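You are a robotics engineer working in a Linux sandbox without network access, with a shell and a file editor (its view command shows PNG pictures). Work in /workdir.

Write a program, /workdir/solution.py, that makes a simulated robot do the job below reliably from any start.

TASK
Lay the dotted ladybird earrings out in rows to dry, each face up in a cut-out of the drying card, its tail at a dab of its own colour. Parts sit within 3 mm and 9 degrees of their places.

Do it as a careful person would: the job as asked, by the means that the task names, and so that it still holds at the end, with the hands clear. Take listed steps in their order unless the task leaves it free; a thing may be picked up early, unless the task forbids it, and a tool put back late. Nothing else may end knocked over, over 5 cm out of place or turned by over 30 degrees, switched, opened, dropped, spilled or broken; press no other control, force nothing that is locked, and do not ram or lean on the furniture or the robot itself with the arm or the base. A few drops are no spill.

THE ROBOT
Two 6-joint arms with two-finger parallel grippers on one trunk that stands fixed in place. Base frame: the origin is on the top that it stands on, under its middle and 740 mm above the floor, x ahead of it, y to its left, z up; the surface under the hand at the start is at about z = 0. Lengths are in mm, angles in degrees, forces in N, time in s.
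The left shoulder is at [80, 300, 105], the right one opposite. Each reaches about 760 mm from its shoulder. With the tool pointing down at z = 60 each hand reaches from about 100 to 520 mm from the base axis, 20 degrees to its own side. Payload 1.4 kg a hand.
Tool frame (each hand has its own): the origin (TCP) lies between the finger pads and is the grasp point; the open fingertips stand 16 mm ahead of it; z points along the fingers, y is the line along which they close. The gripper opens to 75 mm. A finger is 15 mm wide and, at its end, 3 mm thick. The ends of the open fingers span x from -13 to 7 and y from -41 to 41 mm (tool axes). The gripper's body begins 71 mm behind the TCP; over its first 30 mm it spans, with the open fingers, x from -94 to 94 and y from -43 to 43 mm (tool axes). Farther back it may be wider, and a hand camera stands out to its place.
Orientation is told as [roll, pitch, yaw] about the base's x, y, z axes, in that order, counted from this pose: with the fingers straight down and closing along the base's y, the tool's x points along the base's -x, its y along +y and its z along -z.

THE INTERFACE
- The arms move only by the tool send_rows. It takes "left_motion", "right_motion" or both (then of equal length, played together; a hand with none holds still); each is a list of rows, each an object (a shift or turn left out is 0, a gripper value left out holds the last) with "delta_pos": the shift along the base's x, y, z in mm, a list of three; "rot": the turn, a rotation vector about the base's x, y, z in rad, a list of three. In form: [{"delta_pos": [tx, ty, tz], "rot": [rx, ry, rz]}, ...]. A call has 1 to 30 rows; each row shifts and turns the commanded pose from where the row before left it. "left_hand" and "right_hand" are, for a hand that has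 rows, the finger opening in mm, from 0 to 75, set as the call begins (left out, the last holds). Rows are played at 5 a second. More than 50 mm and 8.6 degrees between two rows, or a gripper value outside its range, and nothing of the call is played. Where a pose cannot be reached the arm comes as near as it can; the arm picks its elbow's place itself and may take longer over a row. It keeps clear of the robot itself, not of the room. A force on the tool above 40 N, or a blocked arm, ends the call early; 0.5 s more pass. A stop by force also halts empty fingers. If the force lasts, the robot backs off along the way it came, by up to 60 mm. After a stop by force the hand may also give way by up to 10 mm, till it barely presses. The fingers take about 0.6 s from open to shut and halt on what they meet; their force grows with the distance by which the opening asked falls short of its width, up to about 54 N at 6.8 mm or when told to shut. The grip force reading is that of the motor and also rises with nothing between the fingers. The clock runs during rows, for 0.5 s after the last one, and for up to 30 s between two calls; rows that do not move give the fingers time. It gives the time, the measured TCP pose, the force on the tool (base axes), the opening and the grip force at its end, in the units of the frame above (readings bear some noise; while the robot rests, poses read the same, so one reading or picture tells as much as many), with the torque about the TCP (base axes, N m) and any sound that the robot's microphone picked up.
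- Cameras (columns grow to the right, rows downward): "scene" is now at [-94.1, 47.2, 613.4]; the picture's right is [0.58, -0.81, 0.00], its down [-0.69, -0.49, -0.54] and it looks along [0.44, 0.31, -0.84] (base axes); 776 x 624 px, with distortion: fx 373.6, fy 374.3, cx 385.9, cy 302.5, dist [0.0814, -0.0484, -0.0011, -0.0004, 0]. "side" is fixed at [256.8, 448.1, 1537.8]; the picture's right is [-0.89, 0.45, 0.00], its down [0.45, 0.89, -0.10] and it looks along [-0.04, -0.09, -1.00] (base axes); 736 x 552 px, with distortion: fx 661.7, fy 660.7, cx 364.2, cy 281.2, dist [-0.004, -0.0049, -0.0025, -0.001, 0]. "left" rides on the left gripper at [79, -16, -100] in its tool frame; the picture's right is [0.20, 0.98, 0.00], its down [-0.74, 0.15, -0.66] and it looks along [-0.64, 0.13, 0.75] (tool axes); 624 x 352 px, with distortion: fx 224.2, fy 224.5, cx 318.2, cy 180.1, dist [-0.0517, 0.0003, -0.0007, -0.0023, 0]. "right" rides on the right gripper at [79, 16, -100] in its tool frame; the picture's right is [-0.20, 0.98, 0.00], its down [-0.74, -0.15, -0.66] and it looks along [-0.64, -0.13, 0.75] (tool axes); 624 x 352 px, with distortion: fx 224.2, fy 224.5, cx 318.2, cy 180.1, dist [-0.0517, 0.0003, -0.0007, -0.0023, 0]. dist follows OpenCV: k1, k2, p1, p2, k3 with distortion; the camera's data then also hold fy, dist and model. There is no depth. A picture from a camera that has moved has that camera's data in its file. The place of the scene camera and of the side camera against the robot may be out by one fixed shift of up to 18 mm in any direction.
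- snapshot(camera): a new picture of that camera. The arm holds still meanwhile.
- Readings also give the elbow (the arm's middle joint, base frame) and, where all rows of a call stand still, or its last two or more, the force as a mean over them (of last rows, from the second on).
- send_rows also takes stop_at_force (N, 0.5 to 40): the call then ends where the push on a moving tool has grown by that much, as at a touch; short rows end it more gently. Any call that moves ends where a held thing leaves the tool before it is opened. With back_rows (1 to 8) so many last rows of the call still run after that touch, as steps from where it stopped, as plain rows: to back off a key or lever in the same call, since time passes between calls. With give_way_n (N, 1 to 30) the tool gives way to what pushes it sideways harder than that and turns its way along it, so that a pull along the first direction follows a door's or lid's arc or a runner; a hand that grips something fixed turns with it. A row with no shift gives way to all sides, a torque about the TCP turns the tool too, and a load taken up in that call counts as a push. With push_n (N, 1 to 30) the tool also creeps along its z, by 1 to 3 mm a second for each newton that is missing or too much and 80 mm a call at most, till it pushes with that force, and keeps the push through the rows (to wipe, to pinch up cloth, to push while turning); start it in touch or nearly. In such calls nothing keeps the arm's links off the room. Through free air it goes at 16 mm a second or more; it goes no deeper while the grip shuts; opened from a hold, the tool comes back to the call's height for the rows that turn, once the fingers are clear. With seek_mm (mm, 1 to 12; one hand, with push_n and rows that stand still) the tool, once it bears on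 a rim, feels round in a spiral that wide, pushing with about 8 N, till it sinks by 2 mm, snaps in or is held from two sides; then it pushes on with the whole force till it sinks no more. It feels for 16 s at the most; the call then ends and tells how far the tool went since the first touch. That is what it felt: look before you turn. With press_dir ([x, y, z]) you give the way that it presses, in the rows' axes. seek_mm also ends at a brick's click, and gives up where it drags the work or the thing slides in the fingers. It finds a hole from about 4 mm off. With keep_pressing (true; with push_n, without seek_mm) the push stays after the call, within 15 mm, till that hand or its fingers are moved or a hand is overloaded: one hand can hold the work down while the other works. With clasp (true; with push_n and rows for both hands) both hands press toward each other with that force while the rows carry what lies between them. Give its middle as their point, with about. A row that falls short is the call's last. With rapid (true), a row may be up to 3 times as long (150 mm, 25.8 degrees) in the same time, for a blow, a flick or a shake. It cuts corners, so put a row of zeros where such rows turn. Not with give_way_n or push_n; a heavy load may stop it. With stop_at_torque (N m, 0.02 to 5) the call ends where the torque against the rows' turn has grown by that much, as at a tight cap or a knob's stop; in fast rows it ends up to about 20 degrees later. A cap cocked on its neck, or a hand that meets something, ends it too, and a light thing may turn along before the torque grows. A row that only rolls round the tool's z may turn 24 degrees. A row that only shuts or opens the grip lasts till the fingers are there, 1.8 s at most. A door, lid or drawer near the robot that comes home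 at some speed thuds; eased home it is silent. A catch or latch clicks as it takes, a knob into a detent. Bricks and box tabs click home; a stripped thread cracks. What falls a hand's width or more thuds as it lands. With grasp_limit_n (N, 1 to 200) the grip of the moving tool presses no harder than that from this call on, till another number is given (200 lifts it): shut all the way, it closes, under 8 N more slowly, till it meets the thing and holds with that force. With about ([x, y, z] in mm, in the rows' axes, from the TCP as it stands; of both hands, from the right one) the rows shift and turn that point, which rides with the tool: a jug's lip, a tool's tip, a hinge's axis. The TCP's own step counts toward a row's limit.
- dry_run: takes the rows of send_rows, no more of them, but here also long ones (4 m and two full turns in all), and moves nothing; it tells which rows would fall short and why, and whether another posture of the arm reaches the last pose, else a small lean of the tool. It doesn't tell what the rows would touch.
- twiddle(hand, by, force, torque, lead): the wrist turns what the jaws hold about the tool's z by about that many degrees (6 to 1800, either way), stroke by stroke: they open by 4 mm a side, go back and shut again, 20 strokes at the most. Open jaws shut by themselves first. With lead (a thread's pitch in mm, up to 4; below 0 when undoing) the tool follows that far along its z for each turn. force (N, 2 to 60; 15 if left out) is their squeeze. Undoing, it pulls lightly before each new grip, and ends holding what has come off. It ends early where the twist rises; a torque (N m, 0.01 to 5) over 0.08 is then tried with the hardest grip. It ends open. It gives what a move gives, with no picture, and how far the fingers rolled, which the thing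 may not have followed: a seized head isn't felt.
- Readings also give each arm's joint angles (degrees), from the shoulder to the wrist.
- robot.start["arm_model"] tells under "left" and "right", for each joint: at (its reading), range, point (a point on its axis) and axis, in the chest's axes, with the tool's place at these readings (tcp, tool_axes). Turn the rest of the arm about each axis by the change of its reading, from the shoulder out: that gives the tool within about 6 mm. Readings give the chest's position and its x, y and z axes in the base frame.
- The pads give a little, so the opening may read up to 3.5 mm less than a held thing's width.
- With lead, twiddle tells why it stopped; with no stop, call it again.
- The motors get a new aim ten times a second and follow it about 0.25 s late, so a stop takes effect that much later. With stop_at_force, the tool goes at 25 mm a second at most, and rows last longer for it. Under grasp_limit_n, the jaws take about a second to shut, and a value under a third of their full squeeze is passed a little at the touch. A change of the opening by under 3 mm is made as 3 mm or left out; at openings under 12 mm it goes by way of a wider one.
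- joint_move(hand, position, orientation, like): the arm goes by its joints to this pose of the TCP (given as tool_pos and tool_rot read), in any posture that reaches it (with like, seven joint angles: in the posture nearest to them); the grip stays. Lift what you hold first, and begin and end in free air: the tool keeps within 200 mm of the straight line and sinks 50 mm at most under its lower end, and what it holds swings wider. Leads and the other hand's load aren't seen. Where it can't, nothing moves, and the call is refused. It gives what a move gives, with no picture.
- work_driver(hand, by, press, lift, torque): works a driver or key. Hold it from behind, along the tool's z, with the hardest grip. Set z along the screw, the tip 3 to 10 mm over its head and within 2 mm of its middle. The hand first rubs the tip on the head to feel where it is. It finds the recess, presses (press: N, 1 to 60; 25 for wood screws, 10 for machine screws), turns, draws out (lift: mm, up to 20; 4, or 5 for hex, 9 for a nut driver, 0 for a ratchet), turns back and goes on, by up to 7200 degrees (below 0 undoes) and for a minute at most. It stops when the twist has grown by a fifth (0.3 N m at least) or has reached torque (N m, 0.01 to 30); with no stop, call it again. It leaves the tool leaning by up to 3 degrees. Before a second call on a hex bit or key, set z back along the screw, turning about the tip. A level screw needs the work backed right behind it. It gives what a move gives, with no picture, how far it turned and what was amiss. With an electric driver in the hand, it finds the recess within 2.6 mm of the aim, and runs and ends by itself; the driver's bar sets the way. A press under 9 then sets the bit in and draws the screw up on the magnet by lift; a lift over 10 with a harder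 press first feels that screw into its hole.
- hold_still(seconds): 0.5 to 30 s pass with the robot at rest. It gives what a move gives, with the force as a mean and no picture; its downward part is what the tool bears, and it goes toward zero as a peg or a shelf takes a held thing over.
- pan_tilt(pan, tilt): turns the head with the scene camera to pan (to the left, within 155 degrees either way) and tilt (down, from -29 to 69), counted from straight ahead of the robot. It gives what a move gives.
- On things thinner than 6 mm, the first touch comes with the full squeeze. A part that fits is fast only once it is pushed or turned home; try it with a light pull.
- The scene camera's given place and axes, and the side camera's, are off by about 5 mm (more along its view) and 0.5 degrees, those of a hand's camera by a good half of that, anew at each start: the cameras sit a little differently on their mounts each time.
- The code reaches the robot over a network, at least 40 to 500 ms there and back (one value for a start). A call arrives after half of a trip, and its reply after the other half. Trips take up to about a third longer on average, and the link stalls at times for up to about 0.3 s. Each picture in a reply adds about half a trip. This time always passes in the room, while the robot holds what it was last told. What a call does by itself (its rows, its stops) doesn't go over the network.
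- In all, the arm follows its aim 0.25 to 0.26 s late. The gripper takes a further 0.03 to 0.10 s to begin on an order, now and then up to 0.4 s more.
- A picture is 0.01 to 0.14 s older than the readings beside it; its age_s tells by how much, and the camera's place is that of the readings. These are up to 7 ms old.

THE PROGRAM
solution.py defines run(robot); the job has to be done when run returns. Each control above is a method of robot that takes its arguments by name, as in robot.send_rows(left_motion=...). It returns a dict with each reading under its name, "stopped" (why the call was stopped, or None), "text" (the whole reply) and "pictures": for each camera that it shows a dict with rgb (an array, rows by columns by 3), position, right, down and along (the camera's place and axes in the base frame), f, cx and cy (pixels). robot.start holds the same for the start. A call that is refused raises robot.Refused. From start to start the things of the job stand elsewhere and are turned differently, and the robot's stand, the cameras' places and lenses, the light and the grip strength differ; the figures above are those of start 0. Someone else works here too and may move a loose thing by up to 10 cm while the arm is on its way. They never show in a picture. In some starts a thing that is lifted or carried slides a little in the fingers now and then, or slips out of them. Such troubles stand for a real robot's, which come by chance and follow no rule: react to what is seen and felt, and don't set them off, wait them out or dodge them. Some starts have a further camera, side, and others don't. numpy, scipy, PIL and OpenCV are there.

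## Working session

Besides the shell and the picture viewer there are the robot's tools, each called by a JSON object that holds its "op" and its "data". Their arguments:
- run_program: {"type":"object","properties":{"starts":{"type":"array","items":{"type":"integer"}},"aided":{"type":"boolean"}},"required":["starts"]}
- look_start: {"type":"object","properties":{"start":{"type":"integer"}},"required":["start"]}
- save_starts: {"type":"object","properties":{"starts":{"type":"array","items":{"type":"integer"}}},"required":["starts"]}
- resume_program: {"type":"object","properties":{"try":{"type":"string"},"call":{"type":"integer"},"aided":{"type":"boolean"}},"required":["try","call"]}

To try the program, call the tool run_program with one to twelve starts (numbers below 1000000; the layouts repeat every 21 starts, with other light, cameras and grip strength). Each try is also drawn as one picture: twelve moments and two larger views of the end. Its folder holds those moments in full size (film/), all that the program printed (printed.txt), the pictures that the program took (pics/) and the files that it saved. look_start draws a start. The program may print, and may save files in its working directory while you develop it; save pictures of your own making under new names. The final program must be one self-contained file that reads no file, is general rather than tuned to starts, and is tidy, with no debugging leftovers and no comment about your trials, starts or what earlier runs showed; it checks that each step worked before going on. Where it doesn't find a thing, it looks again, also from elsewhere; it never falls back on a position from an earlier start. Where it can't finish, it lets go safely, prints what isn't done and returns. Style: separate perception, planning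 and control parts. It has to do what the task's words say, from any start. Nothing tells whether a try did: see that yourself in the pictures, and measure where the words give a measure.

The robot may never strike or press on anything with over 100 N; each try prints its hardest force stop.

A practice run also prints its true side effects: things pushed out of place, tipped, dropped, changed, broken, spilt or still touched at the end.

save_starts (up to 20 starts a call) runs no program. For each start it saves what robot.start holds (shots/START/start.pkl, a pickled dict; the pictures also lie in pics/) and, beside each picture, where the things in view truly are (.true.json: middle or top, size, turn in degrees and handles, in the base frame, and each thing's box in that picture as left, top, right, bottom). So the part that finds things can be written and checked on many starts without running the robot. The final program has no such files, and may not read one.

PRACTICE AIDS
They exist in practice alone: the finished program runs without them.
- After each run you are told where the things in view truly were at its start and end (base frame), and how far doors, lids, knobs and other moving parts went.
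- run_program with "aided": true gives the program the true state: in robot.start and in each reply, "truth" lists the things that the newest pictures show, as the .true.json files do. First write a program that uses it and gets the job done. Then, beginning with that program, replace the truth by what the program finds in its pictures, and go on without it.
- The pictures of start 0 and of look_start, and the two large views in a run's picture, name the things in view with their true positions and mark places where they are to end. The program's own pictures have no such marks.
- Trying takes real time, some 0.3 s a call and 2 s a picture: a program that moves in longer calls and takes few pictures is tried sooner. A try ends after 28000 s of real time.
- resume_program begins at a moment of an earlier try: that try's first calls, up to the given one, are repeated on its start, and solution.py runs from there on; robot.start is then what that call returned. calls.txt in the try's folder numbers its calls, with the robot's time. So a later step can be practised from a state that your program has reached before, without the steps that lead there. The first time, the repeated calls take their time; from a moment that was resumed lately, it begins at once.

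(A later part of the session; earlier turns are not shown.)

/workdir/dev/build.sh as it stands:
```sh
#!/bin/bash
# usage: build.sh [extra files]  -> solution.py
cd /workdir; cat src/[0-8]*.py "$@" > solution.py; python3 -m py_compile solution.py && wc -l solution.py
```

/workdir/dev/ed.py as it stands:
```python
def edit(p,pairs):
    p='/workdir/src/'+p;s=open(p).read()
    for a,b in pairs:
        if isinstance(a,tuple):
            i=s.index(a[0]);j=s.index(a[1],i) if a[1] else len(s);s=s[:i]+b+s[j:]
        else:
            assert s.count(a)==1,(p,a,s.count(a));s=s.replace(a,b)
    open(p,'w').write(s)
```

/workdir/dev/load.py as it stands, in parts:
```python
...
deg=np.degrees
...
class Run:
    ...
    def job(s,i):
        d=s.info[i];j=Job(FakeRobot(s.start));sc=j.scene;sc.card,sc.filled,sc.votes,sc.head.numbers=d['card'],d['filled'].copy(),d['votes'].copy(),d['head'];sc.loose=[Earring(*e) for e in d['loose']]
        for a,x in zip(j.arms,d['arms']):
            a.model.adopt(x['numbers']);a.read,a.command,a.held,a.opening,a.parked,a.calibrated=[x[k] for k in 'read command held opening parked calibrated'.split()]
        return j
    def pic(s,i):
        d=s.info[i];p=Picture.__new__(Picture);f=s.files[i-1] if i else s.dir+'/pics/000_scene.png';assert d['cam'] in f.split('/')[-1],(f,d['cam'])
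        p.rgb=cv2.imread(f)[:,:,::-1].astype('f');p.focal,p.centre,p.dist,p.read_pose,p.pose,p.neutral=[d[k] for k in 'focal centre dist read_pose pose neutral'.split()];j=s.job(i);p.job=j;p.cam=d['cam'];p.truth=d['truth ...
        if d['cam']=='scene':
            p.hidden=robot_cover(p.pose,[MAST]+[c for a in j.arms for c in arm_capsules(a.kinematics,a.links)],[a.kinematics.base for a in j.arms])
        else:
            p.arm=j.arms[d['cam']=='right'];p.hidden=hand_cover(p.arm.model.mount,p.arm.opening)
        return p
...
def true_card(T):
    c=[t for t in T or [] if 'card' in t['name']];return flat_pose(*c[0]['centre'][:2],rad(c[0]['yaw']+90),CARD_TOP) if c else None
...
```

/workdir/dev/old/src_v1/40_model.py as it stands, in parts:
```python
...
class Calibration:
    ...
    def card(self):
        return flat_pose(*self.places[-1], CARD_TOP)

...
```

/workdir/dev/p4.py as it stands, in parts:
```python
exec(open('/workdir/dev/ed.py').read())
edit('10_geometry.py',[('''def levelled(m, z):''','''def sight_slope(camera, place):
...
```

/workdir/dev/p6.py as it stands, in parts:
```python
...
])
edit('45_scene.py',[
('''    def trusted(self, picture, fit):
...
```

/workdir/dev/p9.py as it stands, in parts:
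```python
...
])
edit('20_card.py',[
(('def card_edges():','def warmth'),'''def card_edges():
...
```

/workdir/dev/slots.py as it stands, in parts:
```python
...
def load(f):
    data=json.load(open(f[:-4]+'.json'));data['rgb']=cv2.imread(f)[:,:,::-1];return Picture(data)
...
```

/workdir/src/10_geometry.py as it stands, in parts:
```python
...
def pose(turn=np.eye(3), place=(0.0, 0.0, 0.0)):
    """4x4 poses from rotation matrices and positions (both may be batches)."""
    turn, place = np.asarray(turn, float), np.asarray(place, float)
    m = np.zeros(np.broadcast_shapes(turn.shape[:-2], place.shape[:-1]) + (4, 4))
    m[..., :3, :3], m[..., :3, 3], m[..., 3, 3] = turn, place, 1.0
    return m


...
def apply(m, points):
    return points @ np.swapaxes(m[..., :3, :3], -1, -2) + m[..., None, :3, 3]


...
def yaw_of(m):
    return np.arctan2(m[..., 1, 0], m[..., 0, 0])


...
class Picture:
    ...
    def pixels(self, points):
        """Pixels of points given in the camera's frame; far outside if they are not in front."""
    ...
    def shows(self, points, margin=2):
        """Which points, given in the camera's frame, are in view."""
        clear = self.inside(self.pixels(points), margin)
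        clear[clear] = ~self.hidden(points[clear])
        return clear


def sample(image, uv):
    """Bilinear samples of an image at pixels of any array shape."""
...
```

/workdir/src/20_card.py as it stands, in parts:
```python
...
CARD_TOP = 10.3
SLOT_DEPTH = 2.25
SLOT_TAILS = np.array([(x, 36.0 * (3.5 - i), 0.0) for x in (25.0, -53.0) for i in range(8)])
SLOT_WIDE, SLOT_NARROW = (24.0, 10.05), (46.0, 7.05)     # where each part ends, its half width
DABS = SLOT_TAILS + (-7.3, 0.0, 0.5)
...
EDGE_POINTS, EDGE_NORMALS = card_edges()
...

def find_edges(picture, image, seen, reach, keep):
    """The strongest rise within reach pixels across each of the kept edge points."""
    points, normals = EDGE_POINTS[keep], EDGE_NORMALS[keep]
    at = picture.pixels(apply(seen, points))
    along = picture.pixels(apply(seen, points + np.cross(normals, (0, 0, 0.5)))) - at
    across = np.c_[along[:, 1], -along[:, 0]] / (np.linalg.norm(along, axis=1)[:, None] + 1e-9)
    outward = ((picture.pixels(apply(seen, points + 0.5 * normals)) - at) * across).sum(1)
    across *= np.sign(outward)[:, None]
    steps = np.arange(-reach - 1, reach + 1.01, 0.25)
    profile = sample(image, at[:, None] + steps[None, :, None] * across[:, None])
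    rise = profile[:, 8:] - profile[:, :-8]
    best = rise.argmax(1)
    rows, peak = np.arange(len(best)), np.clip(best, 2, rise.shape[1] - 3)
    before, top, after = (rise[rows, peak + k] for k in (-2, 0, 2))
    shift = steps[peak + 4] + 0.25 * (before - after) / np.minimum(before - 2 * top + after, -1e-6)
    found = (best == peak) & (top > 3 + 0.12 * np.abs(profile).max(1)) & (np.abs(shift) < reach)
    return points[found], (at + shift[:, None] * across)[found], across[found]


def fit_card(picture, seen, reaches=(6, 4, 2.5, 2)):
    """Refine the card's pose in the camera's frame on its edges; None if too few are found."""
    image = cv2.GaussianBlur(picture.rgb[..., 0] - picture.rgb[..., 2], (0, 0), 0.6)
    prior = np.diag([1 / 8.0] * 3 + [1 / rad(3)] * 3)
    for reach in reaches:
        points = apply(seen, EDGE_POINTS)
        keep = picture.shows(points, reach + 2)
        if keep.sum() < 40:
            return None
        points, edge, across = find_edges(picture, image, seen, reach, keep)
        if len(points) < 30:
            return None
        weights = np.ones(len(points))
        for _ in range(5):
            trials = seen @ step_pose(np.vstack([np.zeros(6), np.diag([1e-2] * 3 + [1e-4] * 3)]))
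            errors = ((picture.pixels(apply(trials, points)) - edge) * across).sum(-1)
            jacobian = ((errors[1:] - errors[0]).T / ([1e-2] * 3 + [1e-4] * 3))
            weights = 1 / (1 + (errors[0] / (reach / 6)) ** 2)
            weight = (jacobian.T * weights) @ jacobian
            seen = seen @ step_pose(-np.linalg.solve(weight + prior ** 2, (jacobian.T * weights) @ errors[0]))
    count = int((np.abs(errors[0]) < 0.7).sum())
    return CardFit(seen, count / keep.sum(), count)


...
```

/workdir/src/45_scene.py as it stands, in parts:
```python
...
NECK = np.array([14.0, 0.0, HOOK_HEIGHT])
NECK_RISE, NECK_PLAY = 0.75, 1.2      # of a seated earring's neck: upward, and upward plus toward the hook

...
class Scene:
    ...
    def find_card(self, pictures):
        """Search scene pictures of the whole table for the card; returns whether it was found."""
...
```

```bash
cd /workdir; python3 - <<'E'
exec(open('dev/ed.py').read())
edit('20_card.py',[
('''SLOT_DEPTH = 2.25
''','''SLOT_DEPTH = 2.25
SIDE_SHADE = 0.4                                         # how bright the card's sides look beside its top
'''),
('''def find_edges(picture, image, seen, reach, keep):''','''def edge_image(picture, top_colour):
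    """Red less blue, so mixed that the table looks like the card's sides and only its top stands out."""
    red, _, blue = picture.neutral - SIDE_SHADE * top_colour
    mix = np.array([blue, 0.0, -red]) * np.sqrt(2) / max(np.hypot(red, blue), 1.0)
    return cv2.GaussianBlur(picture.rgb @ np.float32(mix), (0, 0), 0.6)


def find_edges(picture, image, seen, reach, keep):'''),
('''    image = cv2.GaussianBlur(picture.rgb[..., 0] - picture.rgb[..., 2], (0, 0), 0.6)
''','''    top = apply(seen, EDGE_POINTS + 5 * EDGE_NORMALS)
    top = top[picture.shows(top)]
    if len(top) < 40:
        return None
    image = edge_image(picture, np.median(sample(picture.rgb, picture.pixels(top)), 0))
''')])
edit('45_scene.py',[('NECK_RISE, NECK_PLAY = 0.75, 1.2      # of','NECK_RISE, NECK_PLAY = 0.7, 1.15      # of')])
E
cat > dev/scenestat.py <<'E'
import sys,os
os.environ['OMP_NUM_THREADS']='1';os.environ['OPENBLAS_NUM_THREADS']='1'
exec(open('/workdir/dev/load.py').read())
cv2.setNumThreads(1)
new=edge_image
def old(picture,top): return cv2.GaussianBlur(picture.rgb[...,0]-picture.rgb[...,2],(0,0),0.6)
for name in sys.argv[1:]:
    R=Run(name);S=[k for k in sorted(R.info) if k>0 and R.info[k]['cam']=='scene']
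    line=name.ljust(14)
    for G in(S[:3],S[-3:]):
        P=[R.pic(k) for k in G];T=true_card(P[0].truth) if P[0].truth else None
        for f in(old,new):
            globals()['edge_image']=f;sc=R.job(G[0]).scene;had=sc.card;sc.card=None if G[0]==S[0] else pose(place=(999,0,0))
            fits=[];_s=settle_card
            def spy(*a):
                r=_s(*a);fits.append(r);return r
            globals()['settle_card']=spy;ok=sc.find_card(P);globals()['settle_card']=_s
            b=max([x for x in fits if x],key=lambda x:x.count,default=None)
            line+=' | %s n%3d s%.2f (%.1f %.1f %.1f)'%(ok,b.count,b.share,*sc.card[:2,3],deg(yaw_of(sc.card))) if ok else ' | FAIL'
    print(line,flush=True)
E
(python3 dev/scenestat.py 043_start215 040_start194 041_start197 039_start196 038_start182 030_start148 030_start151 030_start153 030_start159 030_start163 030_start166 029_start147 029_start154 > dev/b0.txt 2>&1 & python3 dev/scenestat.py 040_start199 039_start206 030_start149 030_start152 030_start155 030_start162 030_start165 030_start167 029_start150 029_start156 029_start158 029_start157 029_start160 > dev/b1.txt 2>&1; wait); cat dev/b0.txt dev/b1.txt; grep -n "rgb" src/15_hand.py
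```

```text
043_start215   | True n515 s0.95 (253.6 64.2 -3.6) | True n523 s0.97 (253.7 64.2 -3.5) | True n452 s0.89 (253.3 64.1 -3.5) | True n475 s0.93 (253.5 64.1 -3.5)
040_start194   | True n510 s0.94 (253.0 61.9 -3.2) | True n512 s0.95 (252.9 61.9 -3.2) | True n420 s0.82 (252.8 61.7 -3.2) | True n428 s0.84 (252.9 61.7 -3.2)
041_start197   | True n522 s0.97 (245.1 5.6 -98.5) | True n523 s0.97 (245.2 5.6 -98.5) | True n441 s0.91 (245.0 5.5 -98.5) | True n446 s0.92 (245.3 5.6 -98.5)
039_start196   | True n481 s0.93 (248.9 338.4 0.5) | True n487 s0.94 (249.3 338.6 0.5) | True n471 s0.91 (249.2 338.6 0.5) | True n481 s0.93 (249.2 337.7 0.6)
038_start182   | True n492 s0.93 (266.2 356.5 -0.7) | True n500 s0.95 (266.9 356.9 -0.6) | True n397 s0.84 (266.3 356.4 -0.7) | True n415 s0.89 (266.9 356.9 -0.6)
030_start148   | True n512 s0.95 (267.1 67.3 -1.5) | True n523 s0.97 (267.2 67.3 -1.5) | True n434 s0.88 (266.9 67.3 -1.5) | True n456 s0.93 (267.1 67.3 -1.5)
030_start151   | True n526 s0.97 (248.7 80.9 91.3) | True n527 s0.98 (248.8 80.9 91.3) | True n448 s0.92 (248.7 80.8 91.3) | True n455 s0.94 (249.0 81.0 91.3)
030_start153   | True n523 s0.97 (253.0 8.1 102.7) | True n523 s0.97 (253.1 8.1 102.7) | True n442 s0.91 (253.0 8.0 102.7) | True n448 s0.92 (253.4 8.0 102.6)
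030_start159   | True n495 s0.94 (235.0 183.4 -1.2) | True n504 s0.96 (235.4 183.4 -1.2) | True n420 s0.84 (235.2 183.5 -1.2) | True n441 s0.88 (235.1 183.6 -1.2)
030_start163   | True n508 s0.94 (289.5 -21.6 -1.2) | True n522 s0.97 (289.9 -21.4 -1.3) | True n440 s0.87 (289.3 -21.5 -1.2) | True n469 s0.93 (289.8 -21.3 -1.4)
030_start166   | True n514 s0.95 (247.2 -46.7 -10.6) | True n524 s0.97 (247.4 -46.8 -10.6) | True n430 s0.86 (247.0 -46.6 -10.6) | True n456 s0.91 (247.2 -46.7 -10.6)
029_start147   | True n503 s0.93 (281.6 364.3 0.2) | True n518 s0.96 (282.4 364.8 0.2) | True n496 s0.92 (282.3 365.2 0.1) | True n519 s0.97 (282.8 365.0 0.3)
029_start154   | True n497 s0.95 (258.7 333.4 0.6) | True n497 s0.95 (259.3 334.2 0.6) | True n431 s0.88 (259.0 334.1 0.7) | True n436 s0.89 (259.2 334.4 0.7)
040_start199   | True n463 s0.93 (227.3 417.3 0.3) | True n479 s0.97 (228.6 419.2 0.4) | True n359 s0.78 (227.1 417.3 0.3) | True n413 s0.90 (228.6 419.1 0.4)
039_start206   | True n464 s0.94 (220.4 240.4 176.0) | True n460 s0.93 (220.2 240.3 176.0) | True n363 s0.84 (220.2 240.4 176.0) | True n367 s0.85 (220.2 240.4 176.0)
030_start149   | True n515 s0.95 (268.8 -2.7 3.0) | True n506 s0.94 (268.1 -2.6 2.9) | True n444 s0.90 (268.7 -2.8 3.0) | True n448 s0.91 (268.7 -2.8 3.0)
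030_start152   | True n510 s0.94 (251.1 54.9 -3.3) | True n509 s0.94 (250.9 54.9 -3.3) | True n428 s0.85 (251.1 55.0 -3.3) | True n431 s0.85 (251.2 55.0 -3.3)
030_start155   | True n524 s0.97 (243.1 4.5 -98.4) | True n524 s0.97 (243.1 4.5 -98.4) | True n435 s0.91 (243.0 4.4 -98.5) | True n438 s0.91 (243.2 4.4 -98.4)
030_start162   | True n515 s0.95 (259.9 -57.6 -0.7) | True n520 s0.96 (260.2 -57.7 -0.6) | True n450 s0.86 (259.7 -57.5 -0.6) | True n471 s0.90 (259.8 -57.5 -0.6)
030_start165   | True n508 s0.94 (341.7 -23.3 2.8) | True n522 s0.97 (341.9 -23.2 2.8) | True n409 s0.82 (341.0 -23.3 2.8) | True n443 s0.90 (341.4 -23.2 2.7)
030_start167   | True n519 s0.96 (246.6 -34.4 -132.6) | True n519 s0.96 (246.7 -34.4 -132.6) | True n423 s0.90 (246.1 -34.4 -132.5) | True n432 s0.92 (246.5 -34.3 -132.5)
029_start150   | True n505 s0.94 (284.3 165.6 -0.1) | True n507 s0.94 (284.4 165.5 -0.1) | True n423 s0.80 (284.2 165.6 -0.2) | True n441 s0.84 (284.4 165.6 -0.2)
029_start156   | True n473 s0.94 (233.4 301.7 -3.6) | True n479 s0.95 (233.8 302.0 -3.6) | True n476 s0.94 (233.4 301.6 -3.6) | True n482 s0.95 (234.0 302.1 -3.5)
029_start158   | True n503 s0.93 (284.6 162.7 0.2) | True n510 s0.94 (284.9 162.7 0.2) | True n412 s0.78 (284.6 162.7 0.2) | True n447 s0.85 (285.0 162.7 0.2)
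029_start157   | True n467 s0.92 (230.9 414.9 -0.4) | True n484 s0.96 (231.8 416.2 -0.3) | True n459 s0.92 (231.2 415.1 -0.2) | True n481 s0.97 (233.0 417.0 -0.0)
029_start160   | True n487 s0.94 (244.3 349.3 0.7) | True n501 s0.97 (245.2 350.6 0.8) | True n483 s0.93 (244.4 349.3 0.7) | True n501 s0.97 (245.2 350.2 0.8)
49:    image = cv2.GaussianBlur(np.percentile([p.rgb.mean(-1) for p in pictures], 75, 0), (0, 0), 0.6)
```

```bash
cd /workdir; dev/build.sh; python3 dev/lint.py; md5sum solution.py; cp -r src dev/old/src_v14; cp solution.py dev/old/solution_v14.py; diff dev/old/solution_v13.py solution.py
```

```text
2273 solution.py
unused run 2265
[('route', 42), ('pick', 31)]
no doc ['EarringFit', '__init__', '__init__', '__init__', 'hidden', '__init__', 'hidden', '__init__', '__init__', '__init__', 'park', 'carry_out', 'judge', 'aim']
['    def reopen(self, slot):', '            self.scene.reopen(slot)', '                scene.reopen(other)']
251b2964d5e62bd2246f9444af0a1ae8  solution.py
374a375
> SIDE_SHADE = 0.4                                         # how bright the card's sides look beside its top
414a416,422
> def edge_image(picture, top_colour):
>     """Red less blue, so mixed that the table looks like the card's sides and only its top stands out."""
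>     red, _, blue = picture.neutral - SIDE_SHADE * top_colour
>     mix = np.array([blue, 0.0, -red]) * np.sqrt(2) / max(np.hypot(red, blue), 1.0)
>     return cv2.GaussianBlur(picture.rgb @ np.float32(mix), (0, 0), 0.6)
> 
> 
436c444,448
<     image = cv2.GaussianBlur(picture.rgb[..., 0] - picture.rgb[..., 2], (0, 0), 0.6)
---
>     top = apply(seen, EDGE_POINTS + 5 * EDGE_NORMALS)
>     top = top[picture.shows(top)]
>     if len(top) < 40:
>         return None
>     image = edge_image(picture, np.median(sample(picture.rgb, picture.pixels(top)), 0))
1000c1012
< NECK_RISE, NECK_PLAY = 0.75, 1.2      # of a seated earring's neck: upward, and upward plus toward the hook
---
> NECK_RISE, NECK_PLAY = 0.7, 1.15      # of a seated earring's neck: upward, and upward plus toward the hook
```

```bash
cd /workdir; md5sum solution.py; ls runs | tail -3; grep -c "development only" solution.py
```

```text
251b2964d5e62bd2246f9444af0a1ae8  solution.py
042_start219
042_start220
043_start215
0
```

{"op": "run_program", "data": {"starts": [215,221,222,223,225,226,227]}}

```text
start 215: the program ran to its end; ended at 1166 s after 734 calls; force stops 0; side effects: none; picture: runs/044_start215/film.png
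truly, at the start (base frame, mm): drying card middle [244.0, 61.0, 6.0], turned -93.0 degrees; red ladybird earring middle [240.0, -197.0, 5.0], turned -135.0 degrees; red ladybird earring middle [156.0, -241.0, 5.0], turned 43.0 degrees; yellow ladybird earring middle [359.0, 342.0, 5.0], turned -66.0 degrees; yellow ladybird earring middle [283.0, 400.0, 5.0], turned 9.0 degrees; green ladybird earring middle [82.0, -99.0, 5.0], turned 20.0 degrees; green ladybird earring middle [270.0, 330.0, 5.0], turned -56.0 degrees; white ladybird earring middle [402.0, -76.0, 5.0], turned -96.0 degrees; white ladybird earring middle [359.0, 392.0, 5.0], turned 64.0 degrees; green ladybird earring middle [382.0, -305.0, 5.0], turned -29.0 degrees; green ladybird earring middle [198.0, 320.0, 5.0], turned 56.0 degrees; white ladybird earring middle [269.0, -265.0, 5.0], turned 176.0 degrees; white ladybird earring middle [381.0, 183.0, 5.0], turned -69.0 degrees; red ladybird earring middle [204.0, -317.0, 5.0], turned -87.0 degrees; red ladybird earring middle [316.0, -157.0, 5.0], turned -133.0 degrees; yellow ladybird earring middle [340.0, 273.0, 5.0], turned -35.0 degrees
truly, at the end (base frame, mm): drying card middle [244.0, 61.0, 6.0], turned -93.0 degrees; red ladybird earring middle [298.0, 149.0, 13.0], turned -92.0 degrees; red ladybird earring middle [211.0, 10.0, 13.0], turned -93.0 degrees; yellow ladybird earring middle [207.0, -63.0, 13.0], turned -93.0 degrees; yellow ladybird earring middle [209.0, -28.0, 13.0], turned -93.0 degrees; green ladybird earring middle [289.0, 4.0, 13.0], turned -94.0 degrees; green ladybird earring middle [220.0, 152.0, 13.0], turned -93.0 degrees; white ladybird earring middle [287.0, -32.0, 13.0], turned -94.0 degrees; white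 ladybird earring middle [215.0, 80.0, 13.0], turned -94.0 degrees; green ladybird earring middle [292.0, 40.0, 13.0], turned -94.0 degrees; green ladybird earring middle [222.0, 188.0, 13.0], turned -94.0 degrees; white ladybird earring middle [286.0, -68.0, 13.0], turned -93.0 degrees; white ladybird earring middle [217.0, 117.0, 13.0], turned -94.0 degrees; red ladybird earring middle [214.0, 45.0, 13.0], turned -91.0 degrees; red ladybird earring middle [301.0, 185.0, 13.0], turned -91.0 degrees; yellow ladybird earring middle [294.0, 77.0, 13.0], turned -93.0 degrees
All earrings lie in their cut-outs.

start 221: the program ran to its end; ended at 1678 s after 896 calls; force stops 0; side effects: none; picture: runs/044_start221/film.png
truly, at the start (base frame, mm): drying card middle [275.0, 160.0, 6.0], turned -90.0 degrees; red ladybird earring middle [276.0, -53.0, 5.0], turned -146.0 degrees; red ladybird earring middle [30.0, -146.0, 5.0], turned -134.0 degrees; yellow ladybird earring middle [221.0, 418.0, 5.0], turned -175.0 degrees; yellow ladybird earring middle [164.0, 393.0, 5.0], turned 162.0 degrees; green ladybird earring middle [93.0, -31.0, 5.0], turned -126.0 degrees; green ladybird earring middle [180.0, 510.0, 5.0], turned 73.0 degrees; white ladybird earring middle [458.0, -64.0, 5.0], turned 74.0 degrees; white ladybird earring middle [373.0, 487.0, 5.0], turned 76.0 degrees; green ladybird earring middle [442.0, -185.0, 5.0], turned -66.0 degrees; green ladybird earring middle [127.0, 239.0, 5.0], turned 146.0 degrees; white ladybird earring middle [263.0, -178.0, 5.0], turned 98.0 degrees; white ladybird earring middle [321.0, 367.0, 5.0], turned 103.0 degrees; red ladybird earring middle [355.0, -149.0, 5.0], turned -44.0 degrees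; red ladybird earring middle [359.0, -66.0, 5.0], turned -134.0 degrees; yellow ladybird earring middle [437.0, 259.0, 5.0], turned 122.0 degrees
truly, at the end (base frame, mm): drying card middle [275.0, 160.0, 6.0], turned -90.0 degrees; red ladybird earring middle [245.0, 142.0, 13.0], turned -90.0 degrees; red ladybird earring middle [323.0, 286.0, 13.0], turned -89.0 degrees; yellow ladybird earring middle [245.0, 70.0, 13.0], turned -89.0 degrees; yellow ladybird earring middle [323.0, 179.0, 13.0], turned -89.0 degrees; green ladybird earring middle [245.0, 286.0, 13.0], turned -90.0 degrees; green ladybird earring middle [323.0, 105.0, 13.0], turned -90.0 degrees; white ladybird earring middle [323.0, 70.0, 13.0], turned -90.0 degrees; white ladybird earring middle [245.0, 178.0, 13.0], turned -91.0 degrees; green ladybird earring middle [323.0, 142.0, 13.0], turned -90.0 degrees; green ladybird earring middle [245.0, 250.0, 13.0], turned -90.0 degrees; white ladybird earring middle [323.0, 34.0, 13.0], turned -89.0 degrees; white ladybird earring middle [245.0, 214.0, 13.0], turned -90.0 degrees; red ladybird earring middle [323.0, 251.0, 13.0], turned -91.0 degrees; red ladybird earring middle [244.0, 106.0, 13.0], turned -89.0 degrees; yellow ladybird earring middle [246.0, 34.0, 13.0], turned -90.0 degrees
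All earrings lie in their cut-outs.

start 222: the program ran to its end; ended at 1321 s after 752 calls; force stops 0; side effects: none; picture: runs/044_start222/film.png
truly, at the start (base frame, mm): drying card middle [234.0, 198.0, 6.0], turned -90.0 degrees; red ladybird earring middle [157.0, -47.0, 5.0], turned 103.0 degrees; red ladybird earring middle [43.0, -139.0, 5.0], turned -165.0 degrees; yellow ladybird earring middle [280.0, 561.0, 5.0], turned -1.0 degrees; yellow ladybird earring middle [103.0, 424.0, 5.0], turned 81.0 degrees; green ladybird earring middle [-38.0, 142.0, 5.0], turned -141.0 degrees; green ladybird earring middle [120.0, 542.0, 5.0], turned -95.0 degrees; white ladybird earring middle [365.0, 52.0, 5.0], turned -56.0 degrees; white ladybird earring middle [460.0, 484.0, 5.0], turned -111.0 degrees; green ladybird earring middle [365.0, -118.0, 5.0], turned -108.0 degrees; green ladybird earring middle [-53.0, 415.0, 5.0], turned -51.0 degrees; white ladybird earring middle [249.0, -74.0, 5.0], turned -115.0 degrees; white ladybird earring middle [325.0, 448.0, 5.0], turned -72.0 degrees; red ladybird earring middle [252.0, -123.0, 5.0], turned -84.0 degrees; red ladybird earring middle [235.0, -18.0, 5.0], turned -127.0 degrees; yellow ladybird earring middle [363.0, 387.0, 5.0], turned -102.0 degrees
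truly, at the end (base frame, mm): drying card middle [234.0, 198.0, 6.0], turned -90.0 degrees; red ladybird earring middle [204.0, 146.0, 13.0], turned -91.0 degrees; red ladybird earring middle [283.0, 323.0, 13.0], turned -91.0 degrees; yellow ladybird earring middle [283.0, 252.0, 13.0], turned -90.0 degrees; yellow ladybird earring middle [202.0, 73.0, 13.0], turned -90.0 degrees; green ladybird earring middle [282.0, 144.0, 13.0], turned -90.0 degrees; green ladybird earring middle [205.0, 288.0, 13.0], turned -90.0 degrees; white ladybird earring middle [281.0, 71.0, 13.0], turned -91.0 degrees; white ladybird earring middle [205.0, 253.0, 13.0], turned -90.0 degrees; green ladybird earring middle [205.0, 324.0, 13.0], turned -90.0 degrees; green ladybird earring middle [283.0, 180.0, 13.0], turned -90.0 degrees; white ladybird earring middle [282.0, 108.0, 13.0], turned -90.0 degrees; white ladybird earring middle [204.0, 216.0, 13.0], turned -90.0 degrees; red ladybird earring middle [283.0, 288.0, 13.0], turned -90.0 degrees; red ladybird earring middle [204.0, 180.0, 13.0], turned -90.0 degrees; yellow ladybird earring middle [203.0, 108.0, 13.0], turned -91.0 degrees
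All earrings lie in their cut-outs.

start 223: the program ran to its end; ended at 1120 s after 702 calls; force stops 0; side effects: none; picture: runs/044_start223/film.png
truly, at the start (base frame, mm): drying card middle [247.0, 361.0, 6.0], turned -89.0 degrees; red ladybird earring middle [157.0, 130.0, 5.0], turned -138.0 degrees; red ladybird earring middle [242.0, 89.0, 5.0], turned 56.0 degrees; yellow ladybird earring middle [339.0, 678.0, 5.0], turned -135.0 degrees; yellow ladybird earring middle [111.0, 607.0, 5.0], turned 133.0 degrees; green ladybird earring middle [88.0, 86.0, 5.0], turned 86.0 degrees; green ladybird earring middle [241.0, 627.0, 5.0], turned -100.0 degrees; white ladybird earring middle [324.0, 114.0, 5.0], turned 1.0 degrees; white ladybird earring middle [439.0, 630.0, 5.0], turned -52.0 degrees; green ladybird earring middle [475.0, 45.0, 5.0], turned -163.0 degrees; green ladybird earring middle [189.0, 577.0, 5.0], turned -172.0 degrees; white ladybird earring middle [399.0, 38.0, 5.0], turned -106.0 degrees; white ladybird earring middle [369.0, 569.0, 5.0], turned -63.0 degrees; red ladybird earring middle [278.0, 11.0, 5.0], turned 76.0 degrees; red ladybird earring middle [406.0, 196.0, 5.0], turned 73.0 degrees; yellow ladybird earring middle [396.0, 408.0, 5.0], turned -101.0 degrees
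truly, at the end (base frame, mm): drying card middle [247.0, 361.0, 6.0], turned -89.0 degrees; red ladybird earring middle [293.0, 488.0, 13.0], turned -88.0 degrees; red ladybird earring middle [293.0, 451.0, 13.0], turned -90.0 degrees; yellow ladybird earring middle [219.0, 270.0, 13.0], turned -88.0 degrees; yellow ladybird earring middle [219.0, 234.0, 13.0], turned -88.0 degrees; green ladybird earring middle [215.0, 450.0, 13.0], turned -89.0 degrees; green ladybird earring middle [297.0, 308.0, 13.0], turned -89.0 degrees; white ladybird earring middle [215.0, 414.0, 13.0], turned -89.0 degrees; white ladybird earring middle [217.0, 378.0, 13.0], turned -88.0 degrees; green ladybird earring middle [295.0, 344.0, 13.0], turned -87.0 degrees; green ladybird earring middle [215.0, 486.0, 13.0], turned -89.0 degrees; white ladybird earring middle [298.0, 235.0, 13.0], turned -88.0 degrees; white ladybird earring middle [297.0, 271.0, 13.0], turned -88.0 degrees; red ladybird earring middle [218.0, 342.0, 13.0], turned -89.0 degrees; red ladybird earring middle [218.0, 306.0, 13.0], turned -88.0 degrees; yellow ladybird earring middle [294.0, 380.0, 13.0], turned -89.0 degrees
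All earrings lie in their cut-outs.

start 225: the program ran to its end; ended at 1619 s after 831 calls; force stops 0; side effects: none; picture: runs/044_start225/film.png
truly, at the start (base frame, mm): drying card middle [261.0, -48.0, 6.0], turned -90.0 degrees; red ladybird earring middle [395.0, -128.0, 5.0], turned -111.0 degrees; red ladybird earring middle [258.0, -254.0, 5.0], turned -127.0 degrees; yellow ladybird earring middle [340.0, 256.0, 5.0], turned -130.0 degrees; yellow ladybird earring middle [169.0, 320.0, 5.0], turned -61.0 degrees; green ladybird earring middle [156.0, -342.0, 5.0], turned -75.0 degrees; green ladybird earring middle [293.0, 331.0, 5.0], turned 150.0 degrees; white ladybird earring middle [412.0, -201.0, 5.0], turned -8.0 degrees; white ladybird earring middle [445.0, 325.0, 5.0], turned 137.0 degrees; green ladybird earring middle [347.0, -317.0, 5.0], turned -6.0 degrees; green ladybird earring middle [141.0, 76.0, 5.0], turned -156.0 degrees; white ladybird earring middle [402.0, -337.0, 5.0], turned -106.0 degrees; white ladybird earring middle [385.0, 207.0, 5.0], turned -89.0 degrees; red ladybird earring middle [238.0, -339.0, 5.0], turned -70.0 degrees; red ladybird earring middle [345.0, -260.0, 5.0], turned -121.0 degrees; yellow ladybird earring middle [445.0, 93.0, 5.0], turned -174.0 degrees
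truly, at the end (base frame, mm): drying card middle [261.0, -48.0, 6.0], turned -90.0 degrees; red ladybird earring middle [310.0, 77.0, 13.0], turned -89.0 degrees; red ladybird earring middle [230.0, -65.0, 13.0], turned -91.0 degrees; yellow ladybird earring middle [310.0, 6.0, 13.0], turned -91.0 degrees; yellow ladybird earring middle [309.0, -30.0, 13.0], turned -89.0 degrees; green ladybird earring middle [309.0, -102.0, 13.0], turned -90.0 degrees; green ladybird earring middle [232.0, 42.0, 13.0], turned -91.0 degrees; white ladybird earring middle [230.0, -30.0, 13.0], turned -91.0 degrees; white ladybird earring middle [308.0, -138.0, 13.0], turned -90.0 degrees; green ladybird earring middle [309.0, -65.0, 13.0], turned -90.0 degrees; green ladybird earring middle [232.0, 79.0, 13.0], turned -91.0 degrees; white ladybird earring middle [308.0, -174.0, 13.0], turned -91.0 degrees; white ladybird earring middle [231.0, 6.0, 13.0], turned -90.0 degrees; red ladybird earring middle [231.0, -101.0, 13.0], turned -91.0 degrees; red ladybird earring middle [309.0, 42.0, 13.0], turned -91.0 degrees; yellow ladybird earring middle [230.0, -137.0, 13.0], turned -90.0 degrees
All earrings lie in their cut-outs.

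start 226: the program ran to its end; ended at 1228 s after 724 calls; force stops 0; side effects: none; picture: runs/044_start226/film.png
truly, at the start (base frame, mm): drying card middle [297.0, -28.0, 6.0], turned -91.0 degrees; red ladybird earring middle [155.0, -121.0, 5.0], turned -93.0 degrees; red ladybird earring middle [226.0, -305.0, 5.0], turned -148.0 degrees; yellow ladybird earring middle [342.0, 305.0, 5.0], turned 108.0 degrees; yellow ladybird earring middle [218.0, 232.0, 5.0], turned 24.0 degrees; green ladybird earring middle [86.0, -141.0, 5.0], turned 47.0 degrees; green ladybird earring middle [342.0, 251.0, 5.0], turned -76.0 degrees; white ladybird earring middle [442.0, -202.0, 5.0], turned 127.0 degrees; white ladybird earring middle [480.0, 316.0, 5.0], turned -41.0 degrees; green ladybird earring middle [377.0, -317.0, 5.0], turned -148.0 degrees; green ladybird earring middle [134.0, 6.0, 5.0], turned -93.0 degrees; white ladybird earring middle [496.0, -303.0, 5.0], turned 94.0 degrees; white ladybird earring middle [367.0, 167.0, 5.0], turned -46.0 degrees; red ladybird earring middle [215.0, -361.0, 5.0], turned -67.0 degrees; red ladybird earring middle [373.0, -241.0, 5.0], turned -103.0 degrees; yellow ladybird earring middle [432.0, 160.0, 5.0], turned -151.0 degrees
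truly, at the end (base frame, mm): drying card middle [297.0, -28.0, 6.0], turned -91.0 degrees; red ladybird earring middle [347.0, 61.0, 13.0], turned -91.0 degrees; red ladybird earring middle [267.0, -46.0, 13.0], turned -92.0 degrees; yellow ladybird earring middle [345.0, -11.0, 13.0], turned -92.0 degrees; yellow ladybird earring middle [265.0, -118.0, 13.0], turned -91.0 degrees; green ladybird earring middle [345.0, -83.0, 13.0], turned -91.0 degrees; green ladybird earring middle [269.0, 98.0, 13.0], turned -92.0 degrees; white ladybird earring middle [267.0, -10.0, 13.0], turned -91.0 degrees; white ladybird earring middle [343.0, -156.0, 13.0], turned -91.0 degrees; green ladybird earring middle [345.0, -47.0, 13.0], turned -92.0 degrees; green ladybird earring middle [268.0, 62.0, 13.0], turned -91.0 degrees; white ladybird earring middle [269.0, 27.0, 13.0], turned -91.0 degrees; white ladybird earring middle [343.0, -120.0, 13.0], turned -91.0 degrees; red ladybird earring middle [266.0, -82.0, 13.0], turned -91.0 degrees; red ladybird earring middle [347.0, 96.0, 13.0], turned -92.0 degrees; yellow ladybird earring middle [346.0, 25.0, 13.0], turned -90.0 degrees
All earrings lie in their cut-outs.

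start 227: the program ran to its end; ended at 1032 s after 643 calls; force stops 0; side effects: none; picture: runs/044_start227/film.png
truly, at the start (base frame, mm): drying card middle [215.0, 235.0, 6.0], turned 86.0 degrees; red ladybird earring middle [250.0, 4.0, 5.0], turned -22.0 degrees; red ladybird earring middle [166.0, -68.0, 5.0], turned -129.0 degrees; yellow ladybird earring middle [403.0, 553.0, 5.0], turned 30.0 degrees; yellow ladybird earring middle [305.0, 624.0, 5.0], turned 49.0 degrees; green ladybird earring middle [35.0, 89.0, 5.0], turned 28.0 degrees; green ladybird earring middle [292.0, 551.0, 5.0], turned -7.0 degrees; white ladybird earring middle [507.0, 25.0, 5.0], turned -72.0 degrees; white ladybird earring middle [363.0, 635.0, 5.0], turned 179.0 degrees; green ladybird earring middle [449.0, -40.0, 5.0], turned 153.0 degrees; green ladybird earring middle [99.0, 465.0, 5.0], turned -70.0 degrees; white ladybird earring middle [342.0, -41.0, 5.0], turned 151.0 degrees; white ladybird earring middle [368.0, 390.0, 5.0], turned -162.0 degrees; red ladybird earring middle [278.0, -99.0, 5.0], turned 103.0 degrees; red ladybird earring middle [347.0, 85.0, 5.0], turned -170.0 degrees; yellow ladybird earring middle [388.0, 487.0, 5.0], turned -108.0 degrees
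truly, at the end (base frame, mm): drying card middle [215.0, 235.0, 6.0], turned 86.0 degrees; red ladybird earring middle [161.0, 148.0, 13.0], turned 86.0 degrees; red ladybird earring middle [249.0, 287.0, 13.0], turned 85.0 degrees; yellow ladybird earring middle [254.0, 358.0, 13.0], turned 86.0 degrees; yellow ladybird earring middle [166.0, 220.0, 13.0], turned 86.0 degrees; green ladybird earring middle [237.0, 107.0, 13.0], turned 87.0 degrees; green ladybird earring middle [169.0, 256.0, 13.0], turned 87.0 degrees; white ladybird earring middle [174.0, 328.0, 13.0], turned 86.0 degrees; white ladybird earring middle [176.0, 363.0, 13.0], turned 86.0 degrees; green ladybird earring middle [172.0, 292.0, 13.0], turned 86.0 degrees; green ladybird earring middle [239.0, 143.0, 13.0], turned 86.0 degrees; white ladybird earring middle [241.0, 179.0, 13.0], turned 86.0 degrees; white ladybird earring middle [245.0, 215.0, 13.0], turned 86.0 degrees; red ladybird earring middle [247.0, 250.0, 13.0], turned 86.0 degrees; red ladybird earring middle [159.0, 112.0, 13.0], turned 87.0 degrees; yellow ladybird earring middle [251.0, 322.0, 13.0], turned 86.0 degrees
All earrings lie in their cut-outs.
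```

```bash
cd /workdir; cat dev/slots.py; python3 dev/slots.py 044 215 221 222 223 225 226 227
```

```text
import sys
exec(open('/workdir/dev/load.py').read())
run=sys.argv[1]; rows=[]
def load(f):
    data=json.load(open(f[:-4]+'.json'));data['rgb']=cv2.imread(f)[:,:,::-1];return Picture(data)
num=lambda f:int(f.split('/')[-1].split('_')[0])
def strip(s):
    fs=sorted(glob.glob(f'/workdir/runs/{run}_start{s}/pics/*.png'),key=num)
    sc=Scene(); S=[load(f) for f in fs if 'scene' in f][-3:]; first=[load(f) for f in fs if 'scene' in f][1:4]
    for group in (first,S):
        for p in group: sc.balance(p,'scene')
        sc.find_card(group)
    best=[(-1,None)]*16
    for f in [f for f in fs if 'left' in f or 'right' in f][-14:]:
        p=load(f); sc.balance(p,'h'); sc.filled[:]=True
        keep=sc.votes.copy(); seen=sc.sight_card(p,True); sc.votes=keep
        if seen is None: continue
        for k in range(16):
            u,v=np.meshgrid(np.linspace(-17,17,96),np.linspace(-27,38,184))
            pts=apply(seen@SEATS[k],np.stack([v,u,np.full_like(u,4.)],-1).reshape(-1,3)); uv=p.pixels(pts)
            if not p.inside(uv).all(): continue
            im=sample(p.rgb,uv).reshape(184,96,3); eye=inverse(seen@SEATS[k])[:3,3]
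            card=(im[...,0]>1.25*im[...,2])&(im[...,0]>60)
            edge=np.r_[card[:,2],card[:,-3]].mean()
            q=eye[2]/np.linalg.norm(eye)**2*edge**6
            if q>best[k][0]: best[k]=(q,im)
    T=[np.zeros((184,96,3)) if im is None else im for _,im in best]
    return label(cv2.resize(np.hstack(T).astype('f'),None,fx=1,fy=.7,interpolation=cv2.INTER_AREA),s)
from multiprocessing import Pool
with Pool(4) as P: rows=P.map(strip,[int(s) for s in sys.argv[2:]])
save(np.vstack(rows))
```

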